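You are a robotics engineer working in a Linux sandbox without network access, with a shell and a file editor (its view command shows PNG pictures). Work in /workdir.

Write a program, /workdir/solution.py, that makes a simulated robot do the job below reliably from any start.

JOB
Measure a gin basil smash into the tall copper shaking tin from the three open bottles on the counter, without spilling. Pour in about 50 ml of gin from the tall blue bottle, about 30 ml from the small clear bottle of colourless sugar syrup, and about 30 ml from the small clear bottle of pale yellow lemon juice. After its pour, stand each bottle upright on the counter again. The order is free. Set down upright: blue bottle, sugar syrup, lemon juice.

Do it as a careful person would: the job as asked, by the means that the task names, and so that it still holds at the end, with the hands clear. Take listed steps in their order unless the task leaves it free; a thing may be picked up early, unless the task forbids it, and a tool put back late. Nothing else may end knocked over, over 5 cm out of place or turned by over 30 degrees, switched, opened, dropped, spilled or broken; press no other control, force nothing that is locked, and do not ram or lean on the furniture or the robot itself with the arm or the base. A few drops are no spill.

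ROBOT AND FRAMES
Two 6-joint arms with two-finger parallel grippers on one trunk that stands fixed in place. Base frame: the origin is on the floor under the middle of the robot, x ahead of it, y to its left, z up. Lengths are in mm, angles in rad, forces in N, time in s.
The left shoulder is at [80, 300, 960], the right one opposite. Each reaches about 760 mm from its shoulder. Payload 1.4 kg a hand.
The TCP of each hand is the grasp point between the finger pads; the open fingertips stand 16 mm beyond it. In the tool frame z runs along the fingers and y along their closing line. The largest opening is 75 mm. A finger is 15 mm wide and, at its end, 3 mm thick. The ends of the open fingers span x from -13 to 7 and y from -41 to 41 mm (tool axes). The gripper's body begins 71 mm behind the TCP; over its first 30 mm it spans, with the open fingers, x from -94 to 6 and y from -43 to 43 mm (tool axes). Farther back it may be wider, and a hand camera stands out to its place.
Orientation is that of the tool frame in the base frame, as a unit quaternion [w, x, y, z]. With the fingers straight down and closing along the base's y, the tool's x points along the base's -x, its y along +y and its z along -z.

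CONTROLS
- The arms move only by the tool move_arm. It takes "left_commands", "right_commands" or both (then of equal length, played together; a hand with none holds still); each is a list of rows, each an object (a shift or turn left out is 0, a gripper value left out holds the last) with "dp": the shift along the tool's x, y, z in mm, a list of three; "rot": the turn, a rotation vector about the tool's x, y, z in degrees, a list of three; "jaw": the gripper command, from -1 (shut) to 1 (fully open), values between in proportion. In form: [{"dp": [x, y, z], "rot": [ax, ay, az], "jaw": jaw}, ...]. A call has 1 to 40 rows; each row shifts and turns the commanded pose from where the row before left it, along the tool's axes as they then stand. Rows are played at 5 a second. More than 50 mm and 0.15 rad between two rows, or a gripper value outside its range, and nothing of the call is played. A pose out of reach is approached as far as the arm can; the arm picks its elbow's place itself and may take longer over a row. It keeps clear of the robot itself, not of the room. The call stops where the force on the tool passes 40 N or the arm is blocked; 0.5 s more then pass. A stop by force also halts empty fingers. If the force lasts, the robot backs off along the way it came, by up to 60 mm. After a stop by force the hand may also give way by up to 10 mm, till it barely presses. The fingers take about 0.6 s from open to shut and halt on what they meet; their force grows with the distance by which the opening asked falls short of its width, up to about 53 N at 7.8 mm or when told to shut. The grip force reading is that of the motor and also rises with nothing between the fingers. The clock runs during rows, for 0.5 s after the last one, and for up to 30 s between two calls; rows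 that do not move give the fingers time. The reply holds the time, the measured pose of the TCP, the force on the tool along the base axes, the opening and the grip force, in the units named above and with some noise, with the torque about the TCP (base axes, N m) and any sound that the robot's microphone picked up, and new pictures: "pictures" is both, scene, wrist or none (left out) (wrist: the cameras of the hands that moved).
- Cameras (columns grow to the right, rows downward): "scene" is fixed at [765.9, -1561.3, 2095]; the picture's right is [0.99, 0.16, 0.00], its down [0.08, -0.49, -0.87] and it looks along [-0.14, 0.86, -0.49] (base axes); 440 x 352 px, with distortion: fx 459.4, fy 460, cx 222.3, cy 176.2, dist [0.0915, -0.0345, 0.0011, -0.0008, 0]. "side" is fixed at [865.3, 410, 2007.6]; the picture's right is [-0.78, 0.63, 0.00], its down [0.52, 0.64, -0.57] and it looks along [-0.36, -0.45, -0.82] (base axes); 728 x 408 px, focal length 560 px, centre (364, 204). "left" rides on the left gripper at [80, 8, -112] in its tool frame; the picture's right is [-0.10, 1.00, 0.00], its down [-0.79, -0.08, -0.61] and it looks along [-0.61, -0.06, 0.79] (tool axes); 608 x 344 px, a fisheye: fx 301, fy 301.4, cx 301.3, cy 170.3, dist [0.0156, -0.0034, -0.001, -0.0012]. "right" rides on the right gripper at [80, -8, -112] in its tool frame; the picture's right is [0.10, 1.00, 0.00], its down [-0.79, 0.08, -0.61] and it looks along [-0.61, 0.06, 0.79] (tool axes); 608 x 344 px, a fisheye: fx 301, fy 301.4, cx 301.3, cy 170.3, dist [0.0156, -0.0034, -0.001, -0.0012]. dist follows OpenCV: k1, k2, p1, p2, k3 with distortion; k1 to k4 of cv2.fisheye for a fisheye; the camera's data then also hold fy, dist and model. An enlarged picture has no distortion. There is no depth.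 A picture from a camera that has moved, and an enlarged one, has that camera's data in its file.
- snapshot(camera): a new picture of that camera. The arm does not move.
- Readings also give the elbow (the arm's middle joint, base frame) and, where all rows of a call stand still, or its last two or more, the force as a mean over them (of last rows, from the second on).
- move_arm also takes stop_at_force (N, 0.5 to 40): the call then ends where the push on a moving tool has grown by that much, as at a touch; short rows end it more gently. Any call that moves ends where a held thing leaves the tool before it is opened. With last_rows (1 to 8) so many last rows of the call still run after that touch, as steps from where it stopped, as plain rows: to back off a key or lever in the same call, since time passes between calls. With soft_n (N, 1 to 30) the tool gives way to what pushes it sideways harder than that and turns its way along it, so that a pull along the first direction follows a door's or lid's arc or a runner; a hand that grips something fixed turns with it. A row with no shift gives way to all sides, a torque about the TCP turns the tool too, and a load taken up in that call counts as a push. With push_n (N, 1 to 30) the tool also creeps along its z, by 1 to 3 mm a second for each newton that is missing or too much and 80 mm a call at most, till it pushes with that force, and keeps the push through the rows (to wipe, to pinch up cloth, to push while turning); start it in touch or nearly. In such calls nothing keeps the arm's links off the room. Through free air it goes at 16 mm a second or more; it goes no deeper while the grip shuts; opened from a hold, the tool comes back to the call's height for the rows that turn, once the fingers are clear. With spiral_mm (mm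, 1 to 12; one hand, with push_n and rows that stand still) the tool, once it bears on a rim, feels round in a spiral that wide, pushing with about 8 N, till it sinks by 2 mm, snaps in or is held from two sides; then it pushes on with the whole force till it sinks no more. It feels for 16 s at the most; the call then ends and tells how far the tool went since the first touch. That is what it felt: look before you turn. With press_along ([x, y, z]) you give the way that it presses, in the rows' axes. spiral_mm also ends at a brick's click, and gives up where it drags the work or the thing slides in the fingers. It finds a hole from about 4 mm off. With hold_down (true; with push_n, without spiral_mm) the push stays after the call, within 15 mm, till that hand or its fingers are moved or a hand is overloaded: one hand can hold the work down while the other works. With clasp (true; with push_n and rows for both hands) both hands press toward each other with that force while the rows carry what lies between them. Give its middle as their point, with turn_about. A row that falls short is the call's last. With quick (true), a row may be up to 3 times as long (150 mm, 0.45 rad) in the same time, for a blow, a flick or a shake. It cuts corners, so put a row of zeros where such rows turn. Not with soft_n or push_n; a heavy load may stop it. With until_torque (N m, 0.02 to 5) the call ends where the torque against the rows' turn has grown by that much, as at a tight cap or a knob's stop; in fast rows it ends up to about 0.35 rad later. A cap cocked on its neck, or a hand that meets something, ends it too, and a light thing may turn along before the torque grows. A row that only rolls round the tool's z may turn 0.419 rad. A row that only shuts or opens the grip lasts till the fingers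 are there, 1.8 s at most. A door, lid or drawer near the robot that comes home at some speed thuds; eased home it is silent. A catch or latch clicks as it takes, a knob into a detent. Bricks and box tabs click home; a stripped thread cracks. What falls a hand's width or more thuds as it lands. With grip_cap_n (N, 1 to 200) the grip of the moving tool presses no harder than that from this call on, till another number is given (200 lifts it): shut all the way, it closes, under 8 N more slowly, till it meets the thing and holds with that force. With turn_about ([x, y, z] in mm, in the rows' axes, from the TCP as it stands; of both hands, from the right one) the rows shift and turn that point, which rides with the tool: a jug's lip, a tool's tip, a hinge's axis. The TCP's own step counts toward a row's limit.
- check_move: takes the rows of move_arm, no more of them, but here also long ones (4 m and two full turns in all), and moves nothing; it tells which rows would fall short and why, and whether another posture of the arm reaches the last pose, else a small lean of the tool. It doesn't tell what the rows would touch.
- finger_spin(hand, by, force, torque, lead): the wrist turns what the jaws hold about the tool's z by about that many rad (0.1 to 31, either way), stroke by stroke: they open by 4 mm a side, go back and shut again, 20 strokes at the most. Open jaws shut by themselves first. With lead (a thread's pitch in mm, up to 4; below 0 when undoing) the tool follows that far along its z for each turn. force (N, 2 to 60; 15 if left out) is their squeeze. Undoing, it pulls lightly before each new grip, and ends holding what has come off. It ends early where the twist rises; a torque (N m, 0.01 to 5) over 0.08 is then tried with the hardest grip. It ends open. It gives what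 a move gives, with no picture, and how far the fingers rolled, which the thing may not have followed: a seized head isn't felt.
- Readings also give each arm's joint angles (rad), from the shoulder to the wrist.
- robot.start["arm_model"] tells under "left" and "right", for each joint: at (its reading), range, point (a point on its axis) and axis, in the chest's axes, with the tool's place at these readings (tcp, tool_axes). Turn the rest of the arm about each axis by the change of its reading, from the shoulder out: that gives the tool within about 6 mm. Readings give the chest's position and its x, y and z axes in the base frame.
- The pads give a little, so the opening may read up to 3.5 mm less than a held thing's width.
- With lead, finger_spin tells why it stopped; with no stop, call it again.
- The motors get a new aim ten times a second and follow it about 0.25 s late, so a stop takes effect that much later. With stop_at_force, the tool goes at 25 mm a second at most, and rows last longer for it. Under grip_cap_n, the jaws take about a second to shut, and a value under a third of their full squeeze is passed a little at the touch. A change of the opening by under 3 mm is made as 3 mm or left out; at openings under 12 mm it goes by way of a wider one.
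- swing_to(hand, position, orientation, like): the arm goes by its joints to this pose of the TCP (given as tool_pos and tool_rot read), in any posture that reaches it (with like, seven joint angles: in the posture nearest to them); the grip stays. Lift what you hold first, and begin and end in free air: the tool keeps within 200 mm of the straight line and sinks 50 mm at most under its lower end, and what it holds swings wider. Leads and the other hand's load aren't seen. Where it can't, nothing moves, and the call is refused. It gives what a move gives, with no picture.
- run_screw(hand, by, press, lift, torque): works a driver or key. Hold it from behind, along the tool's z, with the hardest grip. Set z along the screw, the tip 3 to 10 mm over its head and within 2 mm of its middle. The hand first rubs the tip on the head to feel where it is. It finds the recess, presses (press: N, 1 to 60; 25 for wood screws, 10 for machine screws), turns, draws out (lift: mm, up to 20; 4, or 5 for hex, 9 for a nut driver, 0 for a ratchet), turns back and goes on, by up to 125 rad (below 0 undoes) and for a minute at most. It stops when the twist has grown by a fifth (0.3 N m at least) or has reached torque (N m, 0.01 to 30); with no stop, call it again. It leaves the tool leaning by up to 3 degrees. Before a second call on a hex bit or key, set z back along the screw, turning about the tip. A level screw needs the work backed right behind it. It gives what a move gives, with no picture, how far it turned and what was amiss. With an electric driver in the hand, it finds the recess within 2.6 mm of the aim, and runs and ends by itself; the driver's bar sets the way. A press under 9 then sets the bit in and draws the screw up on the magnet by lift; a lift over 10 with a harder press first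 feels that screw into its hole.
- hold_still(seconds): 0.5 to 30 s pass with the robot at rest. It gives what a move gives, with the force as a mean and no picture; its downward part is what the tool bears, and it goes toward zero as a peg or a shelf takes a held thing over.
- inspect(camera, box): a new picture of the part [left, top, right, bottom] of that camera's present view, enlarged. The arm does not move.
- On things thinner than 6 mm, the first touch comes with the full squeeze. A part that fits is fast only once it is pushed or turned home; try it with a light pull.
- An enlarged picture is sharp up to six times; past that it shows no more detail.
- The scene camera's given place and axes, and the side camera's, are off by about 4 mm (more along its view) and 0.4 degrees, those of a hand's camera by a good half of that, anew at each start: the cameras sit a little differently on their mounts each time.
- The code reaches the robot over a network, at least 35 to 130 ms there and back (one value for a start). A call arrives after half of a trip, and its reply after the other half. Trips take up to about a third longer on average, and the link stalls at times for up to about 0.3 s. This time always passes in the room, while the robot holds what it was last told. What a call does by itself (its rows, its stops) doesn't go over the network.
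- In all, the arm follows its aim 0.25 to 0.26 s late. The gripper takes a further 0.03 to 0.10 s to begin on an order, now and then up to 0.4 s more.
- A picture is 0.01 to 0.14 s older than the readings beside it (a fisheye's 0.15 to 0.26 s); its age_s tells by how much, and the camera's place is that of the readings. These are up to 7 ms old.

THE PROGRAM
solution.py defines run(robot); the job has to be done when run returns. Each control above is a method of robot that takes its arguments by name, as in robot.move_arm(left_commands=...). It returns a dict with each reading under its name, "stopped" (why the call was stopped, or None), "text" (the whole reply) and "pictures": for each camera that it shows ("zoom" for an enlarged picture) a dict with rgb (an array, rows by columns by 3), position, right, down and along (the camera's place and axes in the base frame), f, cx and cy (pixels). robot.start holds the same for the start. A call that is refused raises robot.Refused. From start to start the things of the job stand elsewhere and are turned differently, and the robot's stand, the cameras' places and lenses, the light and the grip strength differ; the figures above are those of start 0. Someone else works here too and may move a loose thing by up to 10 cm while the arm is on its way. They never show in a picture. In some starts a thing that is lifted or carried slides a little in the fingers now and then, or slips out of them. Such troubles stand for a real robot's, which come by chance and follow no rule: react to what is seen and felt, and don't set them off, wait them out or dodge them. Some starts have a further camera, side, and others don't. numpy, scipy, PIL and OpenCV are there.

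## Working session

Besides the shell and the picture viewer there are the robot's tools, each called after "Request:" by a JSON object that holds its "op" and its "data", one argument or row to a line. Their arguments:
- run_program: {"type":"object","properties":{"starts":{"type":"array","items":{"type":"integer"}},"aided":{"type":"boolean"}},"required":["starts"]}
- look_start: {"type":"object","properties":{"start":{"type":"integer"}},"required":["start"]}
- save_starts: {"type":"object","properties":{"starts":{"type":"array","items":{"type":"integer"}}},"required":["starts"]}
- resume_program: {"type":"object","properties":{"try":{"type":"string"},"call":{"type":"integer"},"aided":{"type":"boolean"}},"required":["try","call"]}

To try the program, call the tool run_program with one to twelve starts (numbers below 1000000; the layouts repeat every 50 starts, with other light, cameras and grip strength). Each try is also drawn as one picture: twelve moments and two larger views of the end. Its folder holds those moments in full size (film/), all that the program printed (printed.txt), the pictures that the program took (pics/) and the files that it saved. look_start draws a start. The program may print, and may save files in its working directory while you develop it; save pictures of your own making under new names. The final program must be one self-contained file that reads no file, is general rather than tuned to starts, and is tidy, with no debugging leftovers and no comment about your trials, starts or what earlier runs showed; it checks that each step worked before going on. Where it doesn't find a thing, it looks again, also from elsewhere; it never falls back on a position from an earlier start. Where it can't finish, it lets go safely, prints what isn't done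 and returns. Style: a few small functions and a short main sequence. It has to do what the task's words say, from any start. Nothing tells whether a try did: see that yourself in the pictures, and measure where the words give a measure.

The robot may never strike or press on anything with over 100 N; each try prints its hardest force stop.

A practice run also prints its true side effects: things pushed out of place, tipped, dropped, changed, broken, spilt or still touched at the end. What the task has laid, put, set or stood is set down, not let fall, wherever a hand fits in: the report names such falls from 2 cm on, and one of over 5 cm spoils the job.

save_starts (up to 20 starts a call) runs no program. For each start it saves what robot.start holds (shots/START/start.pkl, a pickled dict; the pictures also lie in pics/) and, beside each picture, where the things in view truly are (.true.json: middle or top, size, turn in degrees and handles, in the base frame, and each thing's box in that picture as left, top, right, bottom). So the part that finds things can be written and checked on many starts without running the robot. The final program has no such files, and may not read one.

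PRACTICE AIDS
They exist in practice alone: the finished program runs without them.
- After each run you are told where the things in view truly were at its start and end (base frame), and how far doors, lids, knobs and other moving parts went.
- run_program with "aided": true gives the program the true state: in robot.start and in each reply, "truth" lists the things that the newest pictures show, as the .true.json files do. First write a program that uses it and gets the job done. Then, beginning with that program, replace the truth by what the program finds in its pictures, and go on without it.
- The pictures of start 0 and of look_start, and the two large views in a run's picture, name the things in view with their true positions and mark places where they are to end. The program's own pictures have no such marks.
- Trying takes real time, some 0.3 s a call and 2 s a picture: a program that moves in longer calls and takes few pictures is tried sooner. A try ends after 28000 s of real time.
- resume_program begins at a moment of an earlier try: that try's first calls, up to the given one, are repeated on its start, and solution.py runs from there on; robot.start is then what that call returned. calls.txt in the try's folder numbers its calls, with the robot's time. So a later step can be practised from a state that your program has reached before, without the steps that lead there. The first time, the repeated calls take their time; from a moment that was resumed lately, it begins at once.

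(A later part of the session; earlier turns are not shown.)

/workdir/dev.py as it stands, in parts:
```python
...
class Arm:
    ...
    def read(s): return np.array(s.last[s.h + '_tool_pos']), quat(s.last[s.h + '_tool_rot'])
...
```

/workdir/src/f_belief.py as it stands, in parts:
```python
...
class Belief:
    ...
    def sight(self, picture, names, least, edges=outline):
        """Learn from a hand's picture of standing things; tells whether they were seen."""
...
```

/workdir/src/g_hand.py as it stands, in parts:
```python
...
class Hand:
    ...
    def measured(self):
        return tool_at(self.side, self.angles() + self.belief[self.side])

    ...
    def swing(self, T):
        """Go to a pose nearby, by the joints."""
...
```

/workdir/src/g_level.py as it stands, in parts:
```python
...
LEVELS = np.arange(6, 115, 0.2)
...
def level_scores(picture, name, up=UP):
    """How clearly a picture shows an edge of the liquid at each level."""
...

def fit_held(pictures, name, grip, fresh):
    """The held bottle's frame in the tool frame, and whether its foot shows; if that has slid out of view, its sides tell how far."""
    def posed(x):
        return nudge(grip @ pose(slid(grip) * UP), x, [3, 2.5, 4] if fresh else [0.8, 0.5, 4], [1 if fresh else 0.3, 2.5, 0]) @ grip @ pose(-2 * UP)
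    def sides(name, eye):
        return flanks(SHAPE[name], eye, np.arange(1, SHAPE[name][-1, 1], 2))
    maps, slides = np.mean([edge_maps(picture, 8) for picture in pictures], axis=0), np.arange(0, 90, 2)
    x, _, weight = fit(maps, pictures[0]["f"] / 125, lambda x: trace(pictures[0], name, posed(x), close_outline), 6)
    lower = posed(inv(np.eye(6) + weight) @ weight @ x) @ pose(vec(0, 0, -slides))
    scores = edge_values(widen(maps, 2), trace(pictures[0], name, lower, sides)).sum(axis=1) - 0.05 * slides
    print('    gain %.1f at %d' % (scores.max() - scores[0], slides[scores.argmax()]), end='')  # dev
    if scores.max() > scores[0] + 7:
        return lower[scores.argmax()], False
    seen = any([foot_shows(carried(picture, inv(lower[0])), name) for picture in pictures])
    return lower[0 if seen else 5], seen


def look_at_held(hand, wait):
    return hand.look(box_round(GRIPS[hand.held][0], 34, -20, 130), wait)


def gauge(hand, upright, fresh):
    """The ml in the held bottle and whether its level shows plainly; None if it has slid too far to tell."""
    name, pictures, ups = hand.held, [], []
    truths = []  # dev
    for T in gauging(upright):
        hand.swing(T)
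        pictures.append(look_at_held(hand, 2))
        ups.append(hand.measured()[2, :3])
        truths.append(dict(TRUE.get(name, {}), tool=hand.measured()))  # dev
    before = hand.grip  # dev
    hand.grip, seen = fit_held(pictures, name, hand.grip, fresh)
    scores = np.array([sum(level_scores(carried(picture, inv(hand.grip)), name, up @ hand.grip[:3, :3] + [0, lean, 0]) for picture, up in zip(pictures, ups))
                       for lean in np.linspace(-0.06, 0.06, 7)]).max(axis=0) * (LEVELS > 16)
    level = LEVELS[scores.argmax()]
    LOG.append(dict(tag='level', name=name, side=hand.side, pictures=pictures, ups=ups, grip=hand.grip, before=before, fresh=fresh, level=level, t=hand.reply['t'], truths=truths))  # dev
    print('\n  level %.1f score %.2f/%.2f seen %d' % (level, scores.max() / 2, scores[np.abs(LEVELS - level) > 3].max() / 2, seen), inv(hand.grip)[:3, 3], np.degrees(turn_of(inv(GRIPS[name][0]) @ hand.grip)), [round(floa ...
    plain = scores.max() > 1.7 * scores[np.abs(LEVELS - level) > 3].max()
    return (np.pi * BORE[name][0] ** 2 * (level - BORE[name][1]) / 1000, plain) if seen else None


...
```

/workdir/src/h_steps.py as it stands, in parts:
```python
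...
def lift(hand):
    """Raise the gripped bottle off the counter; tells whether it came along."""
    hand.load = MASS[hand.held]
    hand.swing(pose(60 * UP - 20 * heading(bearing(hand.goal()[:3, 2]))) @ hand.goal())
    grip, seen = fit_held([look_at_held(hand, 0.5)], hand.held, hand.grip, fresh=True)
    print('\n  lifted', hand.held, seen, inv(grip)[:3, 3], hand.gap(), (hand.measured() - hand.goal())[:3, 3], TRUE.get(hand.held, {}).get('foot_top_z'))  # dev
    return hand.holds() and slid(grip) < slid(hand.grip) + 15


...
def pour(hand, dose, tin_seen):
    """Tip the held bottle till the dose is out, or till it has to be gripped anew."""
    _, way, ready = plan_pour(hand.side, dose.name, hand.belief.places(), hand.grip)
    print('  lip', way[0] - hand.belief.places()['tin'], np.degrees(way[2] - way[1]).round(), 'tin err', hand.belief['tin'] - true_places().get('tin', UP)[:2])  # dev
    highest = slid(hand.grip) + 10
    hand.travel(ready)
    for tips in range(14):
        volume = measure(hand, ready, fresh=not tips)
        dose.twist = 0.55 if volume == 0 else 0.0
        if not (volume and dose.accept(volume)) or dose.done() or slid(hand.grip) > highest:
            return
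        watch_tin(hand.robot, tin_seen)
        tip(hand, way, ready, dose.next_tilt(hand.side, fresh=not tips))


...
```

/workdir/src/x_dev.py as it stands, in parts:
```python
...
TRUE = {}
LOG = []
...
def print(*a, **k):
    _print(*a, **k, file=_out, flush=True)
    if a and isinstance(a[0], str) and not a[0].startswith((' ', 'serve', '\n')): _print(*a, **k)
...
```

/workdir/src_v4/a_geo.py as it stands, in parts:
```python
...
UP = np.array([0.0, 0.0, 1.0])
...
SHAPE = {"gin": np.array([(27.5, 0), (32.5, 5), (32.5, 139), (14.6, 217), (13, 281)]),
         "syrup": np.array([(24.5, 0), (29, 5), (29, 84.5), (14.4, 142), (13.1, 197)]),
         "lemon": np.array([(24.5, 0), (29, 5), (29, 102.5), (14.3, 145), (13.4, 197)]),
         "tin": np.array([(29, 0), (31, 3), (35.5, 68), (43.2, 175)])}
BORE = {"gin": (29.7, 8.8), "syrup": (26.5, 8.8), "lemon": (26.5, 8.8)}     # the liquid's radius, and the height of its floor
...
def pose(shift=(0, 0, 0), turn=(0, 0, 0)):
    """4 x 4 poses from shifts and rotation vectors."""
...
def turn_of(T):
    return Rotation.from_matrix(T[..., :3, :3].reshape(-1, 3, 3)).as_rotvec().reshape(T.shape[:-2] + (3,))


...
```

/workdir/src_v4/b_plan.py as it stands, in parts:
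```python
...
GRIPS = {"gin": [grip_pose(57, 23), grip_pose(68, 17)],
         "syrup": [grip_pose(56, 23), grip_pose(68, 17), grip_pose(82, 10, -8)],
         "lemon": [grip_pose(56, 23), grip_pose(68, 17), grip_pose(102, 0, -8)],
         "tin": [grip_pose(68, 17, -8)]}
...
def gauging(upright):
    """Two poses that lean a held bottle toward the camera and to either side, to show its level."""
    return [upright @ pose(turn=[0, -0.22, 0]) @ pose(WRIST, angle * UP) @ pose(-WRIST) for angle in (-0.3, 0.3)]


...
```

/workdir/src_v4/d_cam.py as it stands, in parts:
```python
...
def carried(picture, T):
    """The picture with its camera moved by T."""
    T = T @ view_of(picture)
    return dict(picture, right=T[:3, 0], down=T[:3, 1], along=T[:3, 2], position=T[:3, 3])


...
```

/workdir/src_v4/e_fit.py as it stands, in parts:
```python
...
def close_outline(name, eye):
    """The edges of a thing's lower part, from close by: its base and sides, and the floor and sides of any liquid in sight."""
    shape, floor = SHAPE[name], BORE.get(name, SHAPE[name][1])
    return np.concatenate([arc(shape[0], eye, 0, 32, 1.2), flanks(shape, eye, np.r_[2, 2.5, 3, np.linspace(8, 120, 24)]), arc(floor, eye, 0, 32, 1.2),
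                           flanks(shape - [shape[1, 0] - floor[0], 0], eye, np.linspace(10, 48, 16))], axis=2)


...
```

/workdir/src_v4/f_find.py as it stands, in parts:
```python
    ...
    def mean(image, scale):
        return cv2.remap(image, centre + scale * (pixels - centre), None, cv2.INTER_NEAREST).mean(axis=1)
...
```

```bash
cd /workdir; cat src/d_cam.py src/e_fit.py src/f_belief.py src/f_find.py
```

```text
# ---------------------------------------------------------------- seeing

def view_of(picture):
    """A picture's camera pose: x to the picture's right, y down, z along the view."""
    T = pose(picture["position"])
    T[:3, :3] = np.column_stack([picture["right"], picture["down"], picture["along"]])
    return T


def project(picture, points):
    """Pixels of points in the frame that the picture's camera is given in."""
    p = (points - picture["position"]) @ view_of(picture)[:3, :3]
    off = np.maximum(np.hypot(p[..., 0], p[..., 1]), 1e-6)
    r = np.arctan2(off, p[..., 2]) if picture.get("model") == "fisheye" else off / np.maximum(p[..., 2], 1)
    k1, k2 = picture.get("dist", [0, 0])[:2]
    r = r * np.polyval([k2, k1, 1], np.minimum(r, 1.2) ** 2)
    return p[..., :2] * (picture["f"] * r / off)[..., None] + [picture["cx"], picture["cy"]]


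def carried(picture, T):
    """The picture with its camera moved by T."""
    T = T @ view_of(picture)
    return dict(picture, right=T[:3, 0], down=T[:3, 1], along=T[:3, 2], position=T[:3, 3])


def box_in(picture, points):
    """The part of a picture that holds the points."""
    pixels, size = project(picture, points), picture["rgb"].shape[1::-1]
    low, high = np.clip(pixels.min(axis=0), 0, size).astype(int), np.clip(pixels.max(axis=0), 0, size).astype(int)
    if min(high - low) < 10:
        raise Trouble("the place is out of the camera's view")
    return low.tolist() + high.tolist()


def box_round(T, radius, low, high):
    return carry(T, vec(*combinations([-radius, radius], [-radius, radius], [low, (low + high) / 2, high])))


def circle(radius, height, angles):
    return vec(radius * np.cos(angles), radius * np.sin(angles), height)


def arc(ring, eye, middle, count, width=1.0):
    """Points and directions along a ring (radius, height), round an angle from the side that faces each eye (n x 3)."""
    angles = bearing(eye)[:, None] + middle + np.linspace(-width, width, count)
    return np.array([circle(*ring, angles), heading(angles + np.pi / 2)])


def flanks(shape, eye, heights):
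    """Points and directions on the two sides of a round shape's outline, as each eye (n x 3) sees it."""
    h = np.tile(heights, 2)
    r, slope = np.interp(h, *shape.T[::-1]), (np.interp(h + 2, *shape.T[::-1]) - np.interp(h - 2, *shape.T[::-1])) / 4
    grazing = np.arccos(np.clip((r + slope * (eye[:, 2:] - h)) / norm(eye[:, :2], axis=1)[:, None], -1, 1))
    angles = bearing(eye)[:, None] + np.repeat([1, -1], len(heights)) * grazing
    return np.array([circle(r, h, angles), circle(slope, 1, angles)])


def outline(name, eye):
    """The edges of a whole thing."""
    shape = SHAPE[name]
    return np.concatenate([flanks(shape, eye, np.linspace(8, shape[-1, 1] - 4, 20)), arc(shape[0], eye, 0, 8),
                           arc(shape[-1], eye, np.pi * (eye[:, 2:] > shape[-1, 1]), 6, 0.7), arc(BORE.get(name, shape[-1]), eye, 0, 8)], axis=2)


def close_outline(name, eye):
    """The edges of a thing's lower part, from close by: its base and sides, and the floor and sides of any liquid in sight."""
    shape, floor = SHAPE[name], BORE.get(name, SHAPE[name][1])
    return np.concatenate([arc(shape[0], eye, 0, 32, 1.2), flanks(shape, eye, np.r_[2, 2.5, 3, np.linspace(8, 120, 24)]), arc(floor, eye, 0, 32, 1.2),
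                           flanks(shape - [shape[1, 0] - floor[0], 0], eye, np.linspace(10, 48, 16))], axis=2)


def edge_maps(picture, length):
    """How clearly each pixel lies on a straight edge of that length, for each of 16 directions."""
    image = np.log(picture["rgb"].astype(np.float32) + 25) @ np.float32([[0.33, 0.5, 0.25], [0.33, -0.5, 0.25], [0.33, 0, -0.5]])
    image = cv2.GaussianBlur(image, (0, 0), 0.5 + length / 14)
    gx, gy = cv2.Sobel(image, -1, 1, 0), cv2.Sobel(image, -1, 0, 1)
    power = cv2.transform(gx ** 2 + gy ** 2, np.ones((1, 3)))
    scale = np.sqrt(cv2.GaussianBlur(power, (0, 0), 1.5) + 2 * np.median(power) + 1e-4)[..., None]
    gx, gy = gx / scale, gy / scale
    u, v = np.meshgrid(*[np.arange(-int(2 * length), int(2 * length) + 1)] * 2)
    maps = []
    for a in np.arange(16) * np.pi / 16:
        c, s = float(np.cos(a)), float(np.sin(a))
        kernel = np.exp(-((u * c + v * s) / length) ** 2 / 2 - (v * c - u * s) ** 2)
        maps.append(np.sqrt(cv2.transform(cv2.filter2D(gy * c - gx * s, -1, kernel / kernel.sum()) ** 2, np.ones((1, 3)))))
    return np.array(maps)


def widen(maps, reach):
    """The maps with each edge spread over reach pixels, less what any direction would score there."""
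    disc = cv2.getStructuringElement(cv2.MORPH_ELLIPSE, (2 * int(reach) + 1,) * 2)
    maps = np.array([cv2.dilate(m, disc) for m in maps])
    maps -= np.sort(maps[::2], axis=0)[3:5].mean(axis=0)
    maps[:, [0, -1]] = maps[:, :, [0, -1]] = 0
    return maps


def trace(picture, name, T, edges=outline):
    """The column, row and direction in a picture of points on the edges of a thing at the poses T."""
    points, directions = edges(name, carry(inv(T), np.array([picture["position"]]))[:, 0])
    pixels = project(picture, carry(T, points))
    return np.dstack([pixels, bearing(project(picture, carry(T, points + directions)) - pixels)])


def edge_values(maps, marks):
    u, v, turn = np.moveaxis(np.rint(marks * np.float32([1, 1, len(maps) / np.pi])).astype(np.int32), -1, 0)
    return maps[turn % len(maps), np.clip(v, 0, maps.shape[1] - 1), np.clip(u, 0, maps.shape[2] - 1)]


def fit(maps, zoom, draw, size):
    """Search for the errors x, in standard deviations, at which the edges that draw(x) gives fit the maps best.
    Gives x, how well they fit, and the weight (inverse covariance) of what the picture says about x."""
    def linear(x, basis):
        marks = draw(x + 0.01 * np.r_[np.zeros((1, size)), basis])
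        slopes = marks[1:] - marks[0]
        slopes[..., 2] = np.sin(slopes[..., 2])
        return np.float32(marks[0]), np.float32(100 * slopes), 100 * dot(slopes, heading(marks[0, :, 2] + np.pi / 2)) / zoom
    across = linear(np.zeros(size), np.eye(size))[2]
    powers, basis = np.linalg.eigh(across @ across.T / across.shape[1])
    basis, rng = basis.T[powers > 0.002], np.random.default_rng(0)
    tries = np.r_[np.zeros((1, len(basis))), rng.normal(0, 1.2, (20000, len(basis)))]
    for reach in (2.5, 1.6, 1.0, 0.7, 0.45, 0.3, 0.15, 0.07, 0.03):
        marks, slopes, across = linear(tries[0] @ basis, basis)
        values = edge_values(widen(maps, reach * zoom), marks + np.tensordot(np.float32(tries - tries[0]), slopes, 1))
        unlikely = 0.003 * dot(tries, tries) + 0.05 * np.maximum(norm(tries, axis=1) - np.sqrt(len(basis)) - 1.5, 0) ** 2
        order = np.argsort(unlikely - values.mean(axis=1))[:int(20 + 100 * reach)]
        spread = inv(across @ across.T / across.shape[1] / (0.4 * reach + 0.03) ** 2 + 3 * np.eye(len(basis)))
        tries = np.r_[tries[order], tries[rng.choice(order, 3000)] + rng.multivariate_normal(np.zeros(len(basis)), spread, 3000)]
    shown = basis.T @ across * np.clip(values[order[0]] / 0.4, 0, 1) / (0.2 + 0.2 / zoom)
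    return tries[0] @ basis, values[order[0]].mean(), shown @ shown.T / shown.shape[1]


def nudge(T, x, shift, turn):
    """The motions that shift along and turn about the axes of T, by x times these mm and degrees."""
    return T @ pose(x[..., :3] * shift, np.radians(x[..., 3:6] * turn)) @ inv(T)


def zoom_at(picture, place):
    """Pixels to the mm at a place."""
    return picture["f"] / norm(place + 80 * UP - picture["position"])


# ---------------------------------------------------------------- knowing where things are

def reading_errors():
    """The covariance of an arm's joint errors: some degrees each, but they all but cancel at fingertips that point down."""
    T, points, axes = arm_at("left", np.radians([0, 5, 87, 88, 90, 0]))
    levers = np.cross(axes, T[:3, 3] - points)
    return inv(np.diag(np.radians([2.5, 4.0, 4.0, 4.0, 2.2, 2.5]) ** -2) + levers @ levers.T / 4.0 ** 2)


class Belief:
    """A Kalman filter over the errors of the arms' joint readings and the places of the things."""

    PARTS = {"left": np.arange(6), "right": np.arange(6, 12), **{name: np.arange(2) + 12 + 2 * k for k, name in enumerate(SHAPE)}}

    def __init__(self):
        self.mean = np.zeros(20)
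        self.spread = block_diag(reading_errors(), reading_errors(), np.zeros((8, 8)))
        self.home = None                 # where the tin belongs, if it has to be moved

    def __getitem__(self, part):
        return self.mean[self.PARTS[part]]

    def places(self):
        return {name: np.r_[self[name], COUNTER] for name in SHAPE}

    def set_places(self, places, doubt, shared=0.0):
        """Start afresh with these things; each place is off by about doubt, and all together by shared."""
        part = np.concatenate([self.PARTS[name] for name in places])
        self.mean[part] = np.concatenate([place[:2] for place in places.values()])
        self.spread[part] = self.spread[:, part] = 0
        self.spread[np.ix_(part, part)] = doubt ** 2 * np.eye(len(part)) + shared ** 2 * np.tile(np.eye(2), (len(places),) * 2)

    def placed(self, picture):
        """A hand's picture, given in its tool frame, in the base frame."""
        return carried(picture, tool_at(picture["side"], picture["angles"] + self[picture["side"]]))

    def sight(self, picture, names, least, edges=outline):
        """Learn from a hand's picture of standing things; tells whether they were seen."""
        powers, axes = np.linalg.eigh(self.spread)
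        root = axes * np.sqrt(np.maximum(powers, 0))
        def draw(x):
            states = self.mean + x[:, 6:] @ root.T
            tool = tool_at(picture["side"], picture["angles"] + states[:, self.PARTS[picture["side"]]]) @ nudge(view_of(picture), x, 2.5, 0.3)
            return np.hstack([trace(picture, name, inv(tool) @ pose(vec(*states[:, self.PARTS[name]].T, COUNTER)), edges) for name in names])
        zoom = zoom_at(self.placed(picture), self.places()[names[0]])
        x, score, weight = fit(edge_maps(picture, np.clip(3.5 * zoom, 3, 9)), zoom, draw, 26)
        self.last = score, norm(x)  # dev
        print('   sight', picture['side'], names, '%.2f |x| %.1f' % self.last)  # dev
        if score > least:
            left = inv(np.eye(26) + weight)
            self.mean, self.spread = self.mean + root @ (left @ weight @ x)[6:], root @ left[6:, 6:] @ root.T
        return score > least


# ---------------------------------------------------------------- finding the things

GRID = vec(*combinations(np.arange(330, 860, 4), np.arange(-420, 420, 4)), COUNTER)       # where the things may stand
ZONE = vec(*combinations([360, 830], [-400, 400], [COUNTER, COUNTER + 240]))
TINTED = {"gin": (0, 281), "tin": (30, 175), "lemon": (0, 55)}      # the heights between which a thing has its colour


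def tints(picture):
    """How much each pixel has the colour of the gin bottle, of copper and of lemon juice."""
    colour = cv2.GaussianBlur(np.log(picture["rgb"].astype(np.float32) + 10), (0, 0), 1)
    red, yellow = [c - np.median(c) for c in np.moveaxis(-np.diff(colour, axis=2), 2, 0)]
    tint = {"gin": -red, "tin": red - np.abs(yellow - 0.6 * red) / 2, "lemon": np.minimum(yellow - 1.5 * np.abs(red), 1.2 - yellow)}
    return {name: np.clip(t / 0.3 - 0.2, 0, 1) for name, t in tint.items()}


def tint_score(picture, name, pixels):
    """How well the thing's colour fills these outlines, and no more; where gin or tin hide it, half counts."""
    tint, heights = tints(picture), outline(name, np.array([[1000, 0, 1000]]))[0, 0, :, 2]
    pixels = pixels[:, (heights >= TINTED[name][0]) & (heights <= TINTED[name][1])].astype(np.float32)
    centre = pixels.mean(axis=1, keepdims=True)
    def mean(image, scale):
        return cv2.remap(image, centre + scale * (pixels - centre), None, cv2.INTER_NEAREST).mean(axis=1)
    filled = np.maximum(tint[name], np.maximum(tint["gin"], tint["tin"]) / 2)
    return (mean(filled, 0.45) + mean(filled, 0.85)) / 2 - mean(tint[name], 1.3)


def covered(picture, places):
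    """The pixels that the things at places fill."""
    mask = np.zeros(picture["rgb"].shape[:2], np.uint8)
    for name, place in places.items():
        rings = [circle(r + 5, h, np.linspace(0, 6, 22)) + place for r, h in SHAPE[name]]
        for pair in zip(rings, rings[1:]):
            cv2.fillConvexPoly(mask, cv2.convexHull(project(picture, np.concatenate(pair)).astype(np.int32)), 1)
    return mask > 0


def evidence(picture, name, known, grid=GRID):
    """For each place of the grid, how well a picture shows the thing there, apart from the known things."""
    marks = trace(picture, name, pose(grid))
    score = edge_values(np.where(covered(picture, known), 0.15, widen(edge_maps(picture, 3), 1)), marks).mean(axis=1)
    return score + (tint_score(picture, name, marks[..., :2]) * (0.5 if name == "lemon" else 0.8) if name in TINTED else 0)


def overview(robot, camera):
    return robot.inspect(camera=camera, box=box_in(robot.start["pictures"][camera], ZONE))["pictures"]["zoom"]


def best_place(name, scores, least):
    """The place of the grid that scores highest, if it stands out."""
    best = scores.argmax()
    print('  find', name, round(float(scores[best]), 2), round(float(scores[norm(GRID - GRID[best], axis=1) > 40].max()), 2))  # dev
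    if scores[best] < least or scores[norm(GRID - GRID[best], axis=1) > 40].max() > 0.96 * scores[best]:
        raise Trouble(f"the {name} was not found")
    return GRID[best]


def aligned(picture, known, shift, turn):
    """The picture with its camera moved so that it shows the known things at their places."""
    def motion(x):
        return nudge(view_of(picture), x, shift, turn)
    def draw(x):
        return np.hstack([trace(picture, name, inv(motion(x)) @ pose(place)) for name, place in known.items()])
    x, score, _ = fit(edge_maps(picture, 3), zoom_at(picture, known["tin"]), draw, 6)
    print('   aligned %.2f' % score, x)  # dev
    return dict(carried(picture, motion(x)), score=score)


def locate(fixed, carried_views):
    """Find gin and tin by their colour in the scene camera, align the other views by them, and find the clear bottles in all."""
    known = {name: best_place(name, evidence(fixed[0], name, {}), 0.7) for name in ("gin", "tin")}
    views = [aligned(view, known, 7, 0.6) for view in fixed] + [aligned(view, known, 12, 2.5) for view in carried_views]
    for name in ("lemon", "syrup"):
        scores = [np.float32(evidence(view, name, known)).reshape(len(set(GRID[:, 1])), -1) for view in views if view["score"] > 0.2]
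        total = np.mean([cv2.dilate(s, cv2.getStructuringElement(cv2.MORPH_ELLIPSE, (5, 5))) + 0.1 * s for s in scores], axis=0).ravel()
        known[name] = best_place(name, total * np.all([norm(GRID - place, axis=1) > 60 for place in known.values()], axis=0), 0.2)
    return known


def survey(robot, hands, belief, shift):
    """Look at the counter with all cameras, to learn the things' places and the arms' errors; gives the tin's place in the scene camera."""
    pictures = []
    for hand in hands.values():
        hand.set_jaw(-1)
        for T in lookouts(hand.side, shift):
            hand.follow(paced(hand.side, [hand.aim + belief[hand.side], joints_for(hand.side, T)]))
            pictures.append(hand.look())
        hand.set_jaw(1)
    fixed = [overview(robot, camera) for camera in ("scene", "side") if camera in robot.start["pictures"]]
    keep('survey', fixed, pictures=pictures)  # dev
    places = locate(fixed, map(belief.placed, pictures))
    belief.set_places(places, 4, 12)
    if {picture["side"] for picture in pictures if belief.sight(picture, list(places), 0.18)} != set(hands):
        raise Trouble("a hand's camera did not see the things")
    print('  errors', {k: (v - true_places().get(k, v))[:2] for k, v in belief.places().items()}, np.degrees(belief.mean[:12]))  # dev
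    return places["tin"]


def watch_tin(robot, place):
    """Make sure that the tin is still where the scene camera saw it."""
    grid = GRID[norm(GRID - place, axis=1) < 125]
    scores = evidence(overview(robot, "scene"), "tin", {}, grid)
    print('   tin %.2f %.2f' % (scores.max(), scores[norm(grid - place, axis=1) < 7].max()))  # dev
    if scores.max() > max(scores[norm(grid - place, axis=1) < 7].max() + 0.2, 0.85):
        raise Trouble("the tin has been moved")
```

```bash
cd /workdir; cat src/g_hand.py src/x_dev.py mk.sh tips.py t51.py lib.py
```

```text
# ---------------------------------------------------------------- moving a hand

class Hand:
    """One arm. It is told true joint angles; its commands allow for the readings' errors, for sag and for friction."""

    def __init__(self, robot, side, belief):
        self.robot, self.side, self.belief, self.reply = robot, side, belief, robot.start
        self.lens = carried(robot.start["pictures"][side], inv(self.reading()))
        self.held, self.grip, self.load = None, None, 0.0       # the bottle, its frame in the tool frame, and the mass borne
        self.resume()

    def reading(self):
        w, x, y, z = self.reply[self.side + "_tool_rot"]
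        return pose(self.reply[self.side + "_tool_pos"], Rotation.from_quat([x, y, z, w]).as_rotvec())

    def angles(self):
        return joints_for(self.side, self.reading())

    def measured(self):
        return tool_at(self.side, self.angles() + self.belief[self.side])

    def goal(self):
        return tool_at(self.side, self.aim + self.belief[self.side])

    def miss(self):
        return norm((self.measured() - self.goal())[:3, 3])

    def gap(self):
        return self.reply[self.side + "_finger_gap"]

    def holds(self):
        """Whether the fingers are round a bottle's body."""
        return self.held is not None and abs(self.gap() + 4 - 2 * SHAPE[self.held][2, 0]) < 7

    def resume(self, aim=None, trim=0.0):
        """Go on from where the arm has come to rest; that pose becomes its aim, unless one is given."""
        self.aim, self.trim, self.command = self.angles(), np.zeros(6), self.reading()
        self.load *= self.holds()
        with contextlib.suppress(self.robot.Refused):
            self.swing_to(self.aim if aim is None else aim, trim)

    def check(self):
        """Make sure that the last move worked. An arm that rests at its goal is not blocked, however far off its command lies."""
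        note(self.reply)  # dev
        why = self.reply["stopped"] or ("out of reach" in self.reply["text"] and "the arm fell short")
        if why: print('   miss', (self.measured() - self.goal())[:3, 3], self.load, np.degrees(self.angles() - self.aim), np.degrees(self.aim), self.reply[self.side + '_contact_force'])  # dev
        if why and "blocked" in why and self.miss() < 30 + 25 * self.load:
            self.resume(self.aim, self.trim)
        elif why:
            self.resume()
            raise Trouble(why)

    def swing_to(self, aim, trim=0.0):
        command = tool_at(self.side, aim - self.load * sag(self.side, aim) + trim)
        self.reply = self.robot.swing_to(hand=self.side, position=command[:3, 3].tolist(), like=self.reply[self.side + "_joint angles"],
                                         orientation=np.roll(Rotation.from_matrix(command[:3, :3]).as_quat(), 1).tolist())
        self.aim, self.trim, self.command = aim, trim + np.zeros(6), command

    def swing(self, T):
        """Go to a pose nearby, by the joints."""
        q = joints_for(self.side, T)
        try:
            self.swing_to(q - self.belief[self.side])
        except self.robot.Refused:
            note(dict(text='', stopped='swing refused'))  # dev
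            self.follow(paced(self.side, [self.aim + self.belief[self.side], q]))
        self.check()

    def play(self, commands, jaw=None):
        poses = np.concatenate([[self.command], commands])
        poses = np.concatenate([poses[:1], *(between(A, B, int(1.02 * s) + 1) for A, B, s in zip(poses, commands, strides(poses)))])
        rows = [{"dp": step[:3, 3].tolist(), "rot": np.degrees(turn_of(step)).tolist()} for step in inv(poses[:-1]) @ poses[1:]]
        if jaw is not None:
            rows[0]["jaw"] = jaw
        if len(rows) > 40 and self.held: print('   LONG', len(rows), len(commands))  # dev
        self.command = commands[-1]
        for first in range(0, len(rows), 40):
            self.reply = self.robot.move_arm(**{self.side + "_commands": rows[first:first + 40]})
            if self.reply["stopped"]:
                break
        self.check()

    def follow(self, q, loads=None, trim=0.0):
        """One row for each set of joint angles and its load, while the trim changes evenly to its new value."""
        loads = np.full(len(q), self.load) if loads is None else loads
        aims = q - self.belief[self.side]
        trims = np.linspace(self.trim, trim + np.zeros(6), len(q) + 1)[1:]
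        self.aim, self.load, self.trim = aims[-1], loads[-1], trims[-1]
        self.play(tool_at(self.side, np.clip(aims - loads[:, None] * sag(self.side, aims) + trims, LOW - 0.05, HIGH + 0.05)))

    def go(self, T, rows, trim=0.0):
        """Move in a straight line."""
        self.follow(joints_for(self.side, between(self.goal(), T, rows)), trim=trim)

    def settle(self):
        """Press on against the joints' friction till the tool is at its goal."""
        for _ in range(3):
            if self.miss() > 1.5:
                self.go(self.goal(), 2, np.clip(self.trim + self.aim - self.angles(), -0.06, 0.06))

    def set_jaw(self, jaw):
        self.play(np.array([self.command] * 4), jaw)

    def travel(self, end, lower=False):
        """Move round the things to a pose; with lower, come down to it from above and let the counter take the load."""
        above = pose(45 * lower * UP) @ end
        descent = joints_for(self.side, between(above, end, 12))[:12 * lower]
        stops = plan_route(self.side, self.aim + self.belief[self.side], joints_for(self.side, above), balls_round(self.held, self.grip),
                           without(self.belief.places(), self.held), GRIPS[self.held or "syrup"][0])
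        route = paced(self.side, stops, 39 - len(descent) if self.load else 80)
        self.follow(np.concatenate([route, descent]), self.load * np.r_[np.ones(len(route)), np.linspace(1, 0, len(descent) + 1)[1:]])

    def look(self, points=None, wait=0.5):
        """A picture from this hand's camera, in the tool frame; it is enlarged to any points given in that frame."""
        self.reply = self.robot.hold_still(seconds=wait)
        if points is None:
            reply = self.robot.snapshot(camera=self.side)
        else:
            reply = self.robot.inspect(camera=self.side, box=box_in(self.lens, points))
        note(reply)  # dev
        picture = reply["pictures"][self.side if points is None else "zoom"]
        return dict(carried(picture, inv(self.reading())), side=self.side, angles=self.angles())


import pickle, time
np.set_printoptions(precision=1, suppress=True, linewidth=200)
NAMES={'gin':'gin bottle','syrup':'sugar syrup bottle','lemon':'lemon juice bottle','tin':'copper tin'}
TRUE = {}
LOG = []
def note(r):
    if r.get('t', 0) > 1800: raise SystemError('dev time cap')
    if r.get('stopped'): print('   note', r.get('t'), r['stopped'])
    extra = [l for l in r['text'].split('\n') if any(w in l for w in ('sound', 'thud', 'heard', 'short'))]
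    if extra: print('   note', r.get('t'), extra)
    for t in r.get('truth', []):
        for k, n in NAMES.items():
            if t['name'] == n:
                TRUE[k] = t
def true_places():
    return {k: np.array(t['centre'][:2] + [940.0]) for k, t in TRUE.items()}
def keep(tag, picture, **more):
    if picture is not None:
        LOG.append(dict(tag=tag, pic=picture, true=dict(TRUE), **more))
def dump():
    pickle.dump(LOG, open('log.pkl', 'wb'))
_out = open('dev.txt', 'w')
_print = print
def print(*a, **k):
    _print(*a, **k, file=_out, flush=True)
    if a and isinstance(a[0], str) and not a[0].startswith((' ', 'serve', '\n')): _print(*a, **k)
FAKE = False
def fake(belief, name, dose, yaw):
    if FAKE and dose.grips == 1:
        rng = np.random.default_rng(int(belief[name][0] * 100))
        shift = rng.uniform(30, 100) * heading(yaw + rng.uniform(1.2, 2 * np.pi - 1.2))
        print('FAKE', name, shift[:2])
        belief.mean[belief.PARTS[name]] += shift[:2]
cd /workdir/src; cat $(for n in "$@"; do echo $n.py; done) > ../solution.py
import re,sys,glob
for name in ('gin','syrup','lemon'):
  print(name)
  for f in sorted(glob.glob('/workdir/runs/'+sys.argv[1]+'/dev.txt'),key=lambda f:(f.split('/')[-2][:3],int(f.split('start')[1].split('/')[0]))):
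    o='';cur=None
    for l in open(f).readlines()[:400]:
        w=l.split()
        if l.startswith('serve'):
            cur=w[1]
            if cur==name: o+=' |'+w[2][0]+w[4]
        if cur!=name: continue
        if l.startswith('  level'):
            g=re.findall(r'\[(.*?)\]',l); a,b=map(float,w[3].split('/'))
            o+=' %s@%.0f'%(w[1],float(g[0].split()[2]))+('?' if a<1.7*b else '')
        if l.startswith('  TIP'): o+='(%.1f>%.0f)'%(float(w[5]),float(w[9]))
    print(' ',f.split('/')[-2][9:],o[:230])
# replay of the gaugings with other priors
from lib import *
import multiprocessing as mp
cv2.setNumThreads(1)
code=src('a_geo','b_plan','d_cam','e_fit','g_level'); code='\n'.join(l for l in code.split('\n') if not l.endswith('# dev')); exec(code)
def tall(top):
    def edges(name, eye):
        shape, floor = SHAPE[name], BORE[name]
        return np.concatenate([arc(shape[0], eye, 0, 32, 1.2), flanks(shape, eye, np.r_[2, 2.5, 3, np.linspace(8, 120, 24)]), arc(floor, eye, 0, 32, 1.2),
                           flanks(shape - [shape[1, 0] - floor[0], 0], eye, np.linspace(10, top, 32))], axis=2)
    return edges
CFG={'twice':([3,2,4],[.7,3.5,0],1),'narrow':([3,1.5,4],[.5,2,0],1),'fixed':([3,2,4],[.7,3.5,0],0)}
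def one(f):
    L=pickle.load(open(f,'rb')); n=f.split('/')[-2]; out=[]; tipped={}; grips={}
    for e in L:
        if e['tag']=='tip': tipped[e['name']]=True
        if e['tag']!='level': continue
        name=e['name']; P=e['pictures']; maps=np.mean([edge_maps(p,8) for p in P],axis=0); res={}
        for k,c in CFG.items():
            g=e['before'] if e['fresh'] else grips[k]
            if abs(slid(e['grip'])-slid(g))>11: g=g@pose((slid(g)-slid(e['grip']))*UP)
            top=48 if c[2] or name!='gin' else 62
            for _ in range(2):
                edges=tall(top)
                def posed(x): return nudge(g@pose(slid(g)*UP),x,c[0],c[1])@g
                x,sc,w=fit(maps,P[0]['f']/125,lambda x:trace(P[0],name,posed(x),edges),6)
                g=grips[k]=posed(inv(np.eye(6)+w)@w@x)
                s=np.array([sum(level_scores(carried(p,inv(g)),name,up@g[:3,:3]+[0,lean,0]) for p,up in zip(P,e['ups'])) for lean in (-.04,0,.04)]).max(0)*(LEVELS>16)
                lv=LEVELS[s.argmax()]
                if c[2]: top=lv-3
            if e['fresh']: G0=min(GRIPS[name],key=lambda G:norm(turn_of(inv(G)@e['before'])))
            res[k]=(lv,s.max()/s[np.abs(LEVELS-lv)>3].max(),slid(g),np.degrees(turn_of(inv(G0)@g))[1],inv(g)[0,3],sc,any(foot_shows(carried(p,inv(g)),name) for p in P))
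        out.append((n,name,e['side'],e['fresh'],tipped.pop(name,False),res))
    return out
if __name__=='__main__':
    F=sum([sorted(glob.glob('/workdir/runs/'+p+'/log.pkl')) for p in sys.argv[1:]],[])
    with mp.Pool() as p: rows=sum(p.map(one,F,1),[])
    pickle.dump(rows,open('t51.pkl','wb'))
import pickle,glob,sys,cv2,numpy as np
from mont import mont
def src(*names):
    return ''.join(open('/workdir/src/'+n+'.py').read() for n in names)
def logs(pattern):
    for f in sorted(glob.glob('/workdir/runs/'+pattern+'/log.pkl'),key=lambda f:(f.split('/')[-2][:3],int(f.split('start')[1].split('/')[0]))):
        yield f.split('/')[-2],pickle.load(open(f,'rb'))
def save(ims,nc,name='a',scale=1):
    M=mont(ims,nc)
    if scale!=1: M=cv2.resize(M,None,fx=scale,fy=scale,interpolation=cv2.INTER_AREA)
    cv2.imwrite(f'/workdir/v/{name}.png',M[...,::-1])
def draw(G,pic,name,T,col=(255,0,0),im=None,gamma=.6,edges='outline'):
    if im is None: im=(255*(pic['rgb']/255.)**gamma).astype(np.uint8).copy()
    eye=G['carry'](np.linalg.inv(T),np.array([pic['position']]))
    p,d=G[edges](name,eye)
    for u,v in G['project'](pic,G['carry'](T,p[0])):
        if abs(u)<5000 and abs(v)<5000: cv2.circle(im,(int(round(u)),int(round(v))),1,col,-1)
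    return im
def truepose(G,e,name):
    c=np.array(e['true'][name]['centre'][:2]+[940.])
    return G['pose'](c,[0,0,G['bearing'](c-e['pic']['position'])])
np.set_printoptions(precision=1,suppress=True,linewidth=200)
def rectify(G,pic,T,top,k=4,w=45,gamma=.5,grid=True):
    """view on the silhouette surface: column = radius (signed) of the cylinder whose tangent this is"""
    eye=G['carry'](np.linalg.inv(T),np.array([pic['position']]))[0]
    r,h=np.meshgrid(np.arange(-w,w,1/k),np.arange(top+10,-15,-1/k))
    a=G['bearing'](eye)+np.arccos(r/np.hypot(*eye[:2]))*-1
    P=G['carry'](T,G['circle'](r,h,a).reshape(-1,3)); px=G['project'](pic,P).reshape(r.shape+(2,)).astype(np.float32)
    im=cv2.remap(pic['rgb'],px[...,0],px[...,1],cv2.INTER_CUBIC); im=(255*(im/255.)**gamma).astype(np.uint8)
    if grid:
        for y in range(0,int(top)+10,10):
            v=int((top+10-y)*k); im[v,::6]=(255,255,0); cv2.putText(im,str(y),(0,v),0,.35,(255,255,0))
        for x in range(-40,41,10): im[::6,int((x+w)*k)]=(255,255,0)
    return im
```

```bash
cd /workdir; cp -r src src_v5; python - <<'E'
import re
p='src/e_fit.py'; s=open(p).read()
s=s.replace('''def close_outline(name, eye):
    """The edges of a thing's lower part, from close by: its base and sides, and the floor and sides of any liquid in sight."""''','''def close_outline(name, eye, wet=np.linspace(10, 48, 16)):
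    """The edges of a thing's lower part, from close by: its base and sides, and any liquid's floor and its sides at the heights wet."""''')
s=s.replace("eye, np.linspace(10, 48, 16))], axis=2)","eye, wet)], axis=2)")
open(p,'w').write(s)
p='src/g_level.py'; s=open(p).read()
s=s.replace('''def fit_held(pictures, name, grip, fresh):''','''def fit_held(pictures, name, grip, level=51):''')
s=s.replace('''x, [3, 2.5, 4] if fresh else [0.8, 0.5, 4], [1 if fresh else 0.3, 2.5, 0]) @ grip @ pose(-2 * UP)
''','''x, [3, 2, 4], [0.7, 3.5, 0]) @ grip
    def edges(name, eye):
        return close_outline(name, eye, np.linspace(10, level - 3, 32))
''')
s=s.replace("posed(x), close_outline), 6)","posed(x), edges), 6)")
old=s[s.index("def gauge("):]
new='''def gauge(hand, upright):
    """The ml in the held bottle and whether its level shows plainly; None if it has slid too far to tell."""
    name, pictures, ups, level = hand.held, [], [], 51
    truths = []  # dev
    for T in gauging(upright):
        hand.swing(T)
        pictures.append(look_at_held(hand, 2))
        ups.append(hand.measured()[2, :3])
        truths.append(dict(TRUE.get(name, {}), tool=hand.measured()))  # dev
    before = hand.grip  # dev
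    for _ in range(2):       # the level first found makes for a better fit
        hand.grip, seen = fit_held(pictures, name, hand.grip, level)
        if not seen:
            print('\\n  unseen', inv(hand.grip)[:3, 3])  # dev
            LOG.append(dict(tag='unseen', name=name, side=hand.side, pictures=pictures, ups=ups, grip=hand.grip, before=before, t=hand.reply['t'], truths=truths))  # dev
            return None
        scores = np.max([sum(level_scores(carried(picture, inv(hand.grip)), name, up @ hand.grip[:3, :3] + [0, lean, 0]) for picture, up in zip(pictures, ups))
                         for lean in np.linspace(-0.06, 0.06, 7)], axis=0) * (LEVELS > 16)
        level = LEVELS[scores.argmax()]
    LOG.append(dict(tag='level', name=name, side=hand.side, pictures=pictures, ups=ups, grip=hand.grip, before=before, level=level, t=hand.reply['t'], truths=truths))  # dev
    print('\\n  level %.1f score %.2f/%.2f seen %d' % (level, scores.max() / 2, scores[np.abs(LEVELS - level) > 3].max() / 2, seen), inv(hand.grip)[:3, 3], np.degrees(turn_of(inv(GRIPS[name][0]) @ hand.grip)), [round(float(SHAPE[name][-1, 1] / 2 - (inv(t['tool'] @ hand.grip) @ (t['centre'] + [1]))[2]), 1) for t in truths if 'centre' in t])  # dev
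    return np.pi * BORE[name][0] ** 2 * (level - BORE[name][1]) / 1000, scores.max() > 1.7 * scores[np.abs(LEVELS - level) > 3].max()


def measure(hand, upright):
    """The ml in the held bottle, once two gaugings in a row agree; 0 if its level is hidden, and None if they tell nothing."""
    readings = [gauge(hand, upright)]
    while readings[-1] and len(readings) < 4:
        readings.append(gauge(hand, upright))
        if readings[-1]:
            volumes, plain = zip(*readings[-2:])
            if np.ptp(volumes) < 3 or not any(plain):
                return np.mean(volumes) * any(plain)
'''
s=s.replace(old,new)
open(p,'w').write(s)
p='src/h_steps.py'; s=open(p).read()
s=s.replace("hand.held, hand.grip, fresh=True)","hand.held, hand.grip)")
s=s.replace("measure(hand, ready, fresh=not tips)","measure(hand, ready)")
open(p,'w').write(s)
E
diff -r src src_v5; sh dev.sh; python -c "import solution"; cat t36.py
```

```text
diff -r src/e_fit.py src_v5/e_fit.py
29,30c29,30
< def close_outline(name, eye, wet=np.linspace(10, 48, 16)):
<     """The edges of a thing's lower part, from close by: its base and sides, and any liquid's floor and its sides at the heights wet."""
---
> def close_outline(name, eye):
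>     """The edges of a thing's lower part, from close by: its base and sides, and the floor and sides of any liquid in sight."""
33c33
<                            flanks(shape - [shape[1, 0] - floor[0], 0], eye, wet)], axis=2)
---
>                            flanks(shape - [shape[1, 0] - floor[0], 0], eye, np.linspace(10, 48, 16))], axis=2)
diff -r src/g_level.py src_v5/g_level.py
38c38
< def fit_held(pictures, name, grip, level=51):
---
> def fit_held(pictures, name, grip, fresh):
41,43c41
<         return nudge(grip @ pose(slid(grip) * UP), x, [3, 2, 4], [0.7, 3.5, 0]) @ grip
<     def edges(name, eye):
<         return close_outline(name, eye, np.linspace(10, level - 3, 32))
---
>         return nudge(grip @ pose(slid(grip) * UP), x, [3, 2.5, 4] if fresh else [0.8, 0.5, 4], [1 if fresh else 0.3, 2.5, 0]) @ grip @ pose(-2 * UP)
47c45
<     x, _, weight = fit(maps, pictures[0]["f"] / 125, lambda x: trace(pictures[0], name, posed(x), edges), 6)
---
>     x, _, weight = fit(maps, pictures[0]["f"] / 125, lambda x: trace(pictures[0], name, posed(x), close_outline), 6)
61c59
< def gauge(hand, upright):
---
> def gauge(hand, upright, fresh):
63c61
<     name, pictures, ups, level = hand.held, [], [], 51
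---
>     name, pictures, ups = hand.held, [], []
71,80c69,73
<     for _ in range(2):       # the level first found makes for a better fit
<         hand.grip, seen = fit_held(pictures, name, hand.grip, level)
<         if not seen:
<             print('\n  unseen', inv(hand.grip)[:3, 3])  # dev
<             LOG.append(dict(tag='unseen', name=name, side=hand.side, pictures=pictures, ups=ups, grip=hand.grip, before=before, t=hand.reply['t'], truths=truths))  # dev
<             return None
<         scores = np.max([sum(level_scores(carried(picture, inv(hand.grip)), name, up @ hand.grip[:3, :3] + [0, lean, 0]) for picture, up in zip(pictures, ups))
<                          for lean in np.linspace(-0.06, 0.06, 7)], axis=0) * (LEVELS > 16)
<         level = LEVELS[scores.argmax()]
<     LOG.append(dict(tag='level', name=name, side=hand.side, pictures=pictures, ups=ups, grip=hand.grip, before=before, level=level, t=hand.reply['t'], truths=truths))  # dev
---
>     hand.grip, seen = fit_held(pictures, name, hand.grip, fresh)
>     scores = np.array([sum(level_scores(carried(picture, inv(hand.grip)), name, up @ hand.grip[:3, :3] + [0, lean, 0]) for picture, up in zip(pictures, ups))
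>                        for lean in np.linspace(-0.06, 0.06, 7)]).max(axis=0) * (LEVELS > 16)
>     level = LEVELS[scores.argmax()]
>     LOG.append(dict(tag='level', name=name, side=hand.side, pictures=pictures, ups=ups, grip=hand.grip, before=before, fresh=fresh, level=level, t=hand.reply['t'], truths=truths))  # dev
82c75,76
<     return np.pi * BORE[name][0] ** 2 * (level - BORE[name][1]) / 1000, scores.max() > 1.7 * scores[np.abs(LEVELS - level) > 3].max()
---
>     plain = scores.max() > 1.7 * scores[np.abs(LEVELS - level) > 3].max()
>     return (np.pi * BORE[name][0] ** 2 * (level - BORE[name][1]) / 1000, plain) if seen else None
85c79
< def measure(hand, upright):
---
> def measure(hand, upright, fresh):
87c81
<     readings = [gauge(hand, upright)]
---
>     readings = [gauge(hand, upright, fresh)]
89c83
<         readings.append(gauge(hand, upright))
---
>         readings.append(gauge(hand, upright, False))
diff -r src/h_steps.py src_v5/h_steps.py
48c48
<     grip, seen = fit_held([look_at_held(hand, 0.5)], hand.held, hand.grip)
---
>     grip, seen = fit_held([look_at_held(hand, 0.5)], hand.held, hand.grip, fresh=True)
198c198
<         volume = measure(hand, ready)
---
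>         volume = measure(hand, ready, fresh=not tips)
from lib import *
import re
exec(src('a_geo','b_plan'))
h=src('h_steps'); exec(h[h.index('SLUGGISH ='):h.index('class Dose')])
R={n:[] for n in DOSE}
for pat in sys.argv[1:]:
 for n,L in logs(pat):
    tips=[e for e in L if e['tag']=='tip']
    lines=[l.split() for l in open(f'/workdir/runs/{n}/dev.txt') if l.startswith('  TIP')]
    for name in DOSE:
        T=[e for e in tips if e['name']==name]; W=[w for w in lines if w[1]==name]
        if not W: continue
        offs=[]
        for w in W:
            v,o,g=float(w[3]),float(w[5]),float(w[9])
            if g>2.5: offs.append(o+np.degrees(tilt_for(name,v,0)-tilt_for(name,v,g)))
        e=T[0]; lip,yaw,tw=e['way']; sw=np.degrees(yaw-bearing(np.r_[e['tin'],0]-SHOULDER[e['side']])); way=np.degrees(tw-yaw)
        q=joints_for(e['side'],tilted(name,GRIPS[name][0],*e['way'],e['tilt']))
        # lever of the load on the joints, projected on the tilt
        _,_,axes=arm_at(e['side'],q); proj=axes@np.cross(UP,heading(tw))
        R[name].append((n,e['side'][0],round(sw*np.sign(way)),round(way),float(W[0][3]),float(W[0][9]),offs[0] if offs else np.nan,np.median(offs),np.std(offs),np.degrees(q[2]),np.degrees(proj@e['offsets']),np.cos(tw-q[0])))
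for name,r in R.items():
    print(name,len(r))
    for x in sorted(r,key=lambda x:x[2]): print('  %-12s %s s%4d w%4d v%4.0f first %3.0f off1 %5.1f med %5.1f sd %.1f q3 %3.0f corr %.1f c %.2f'%x)
pickle.dump(R,open('t36.pkl','wb'))
```

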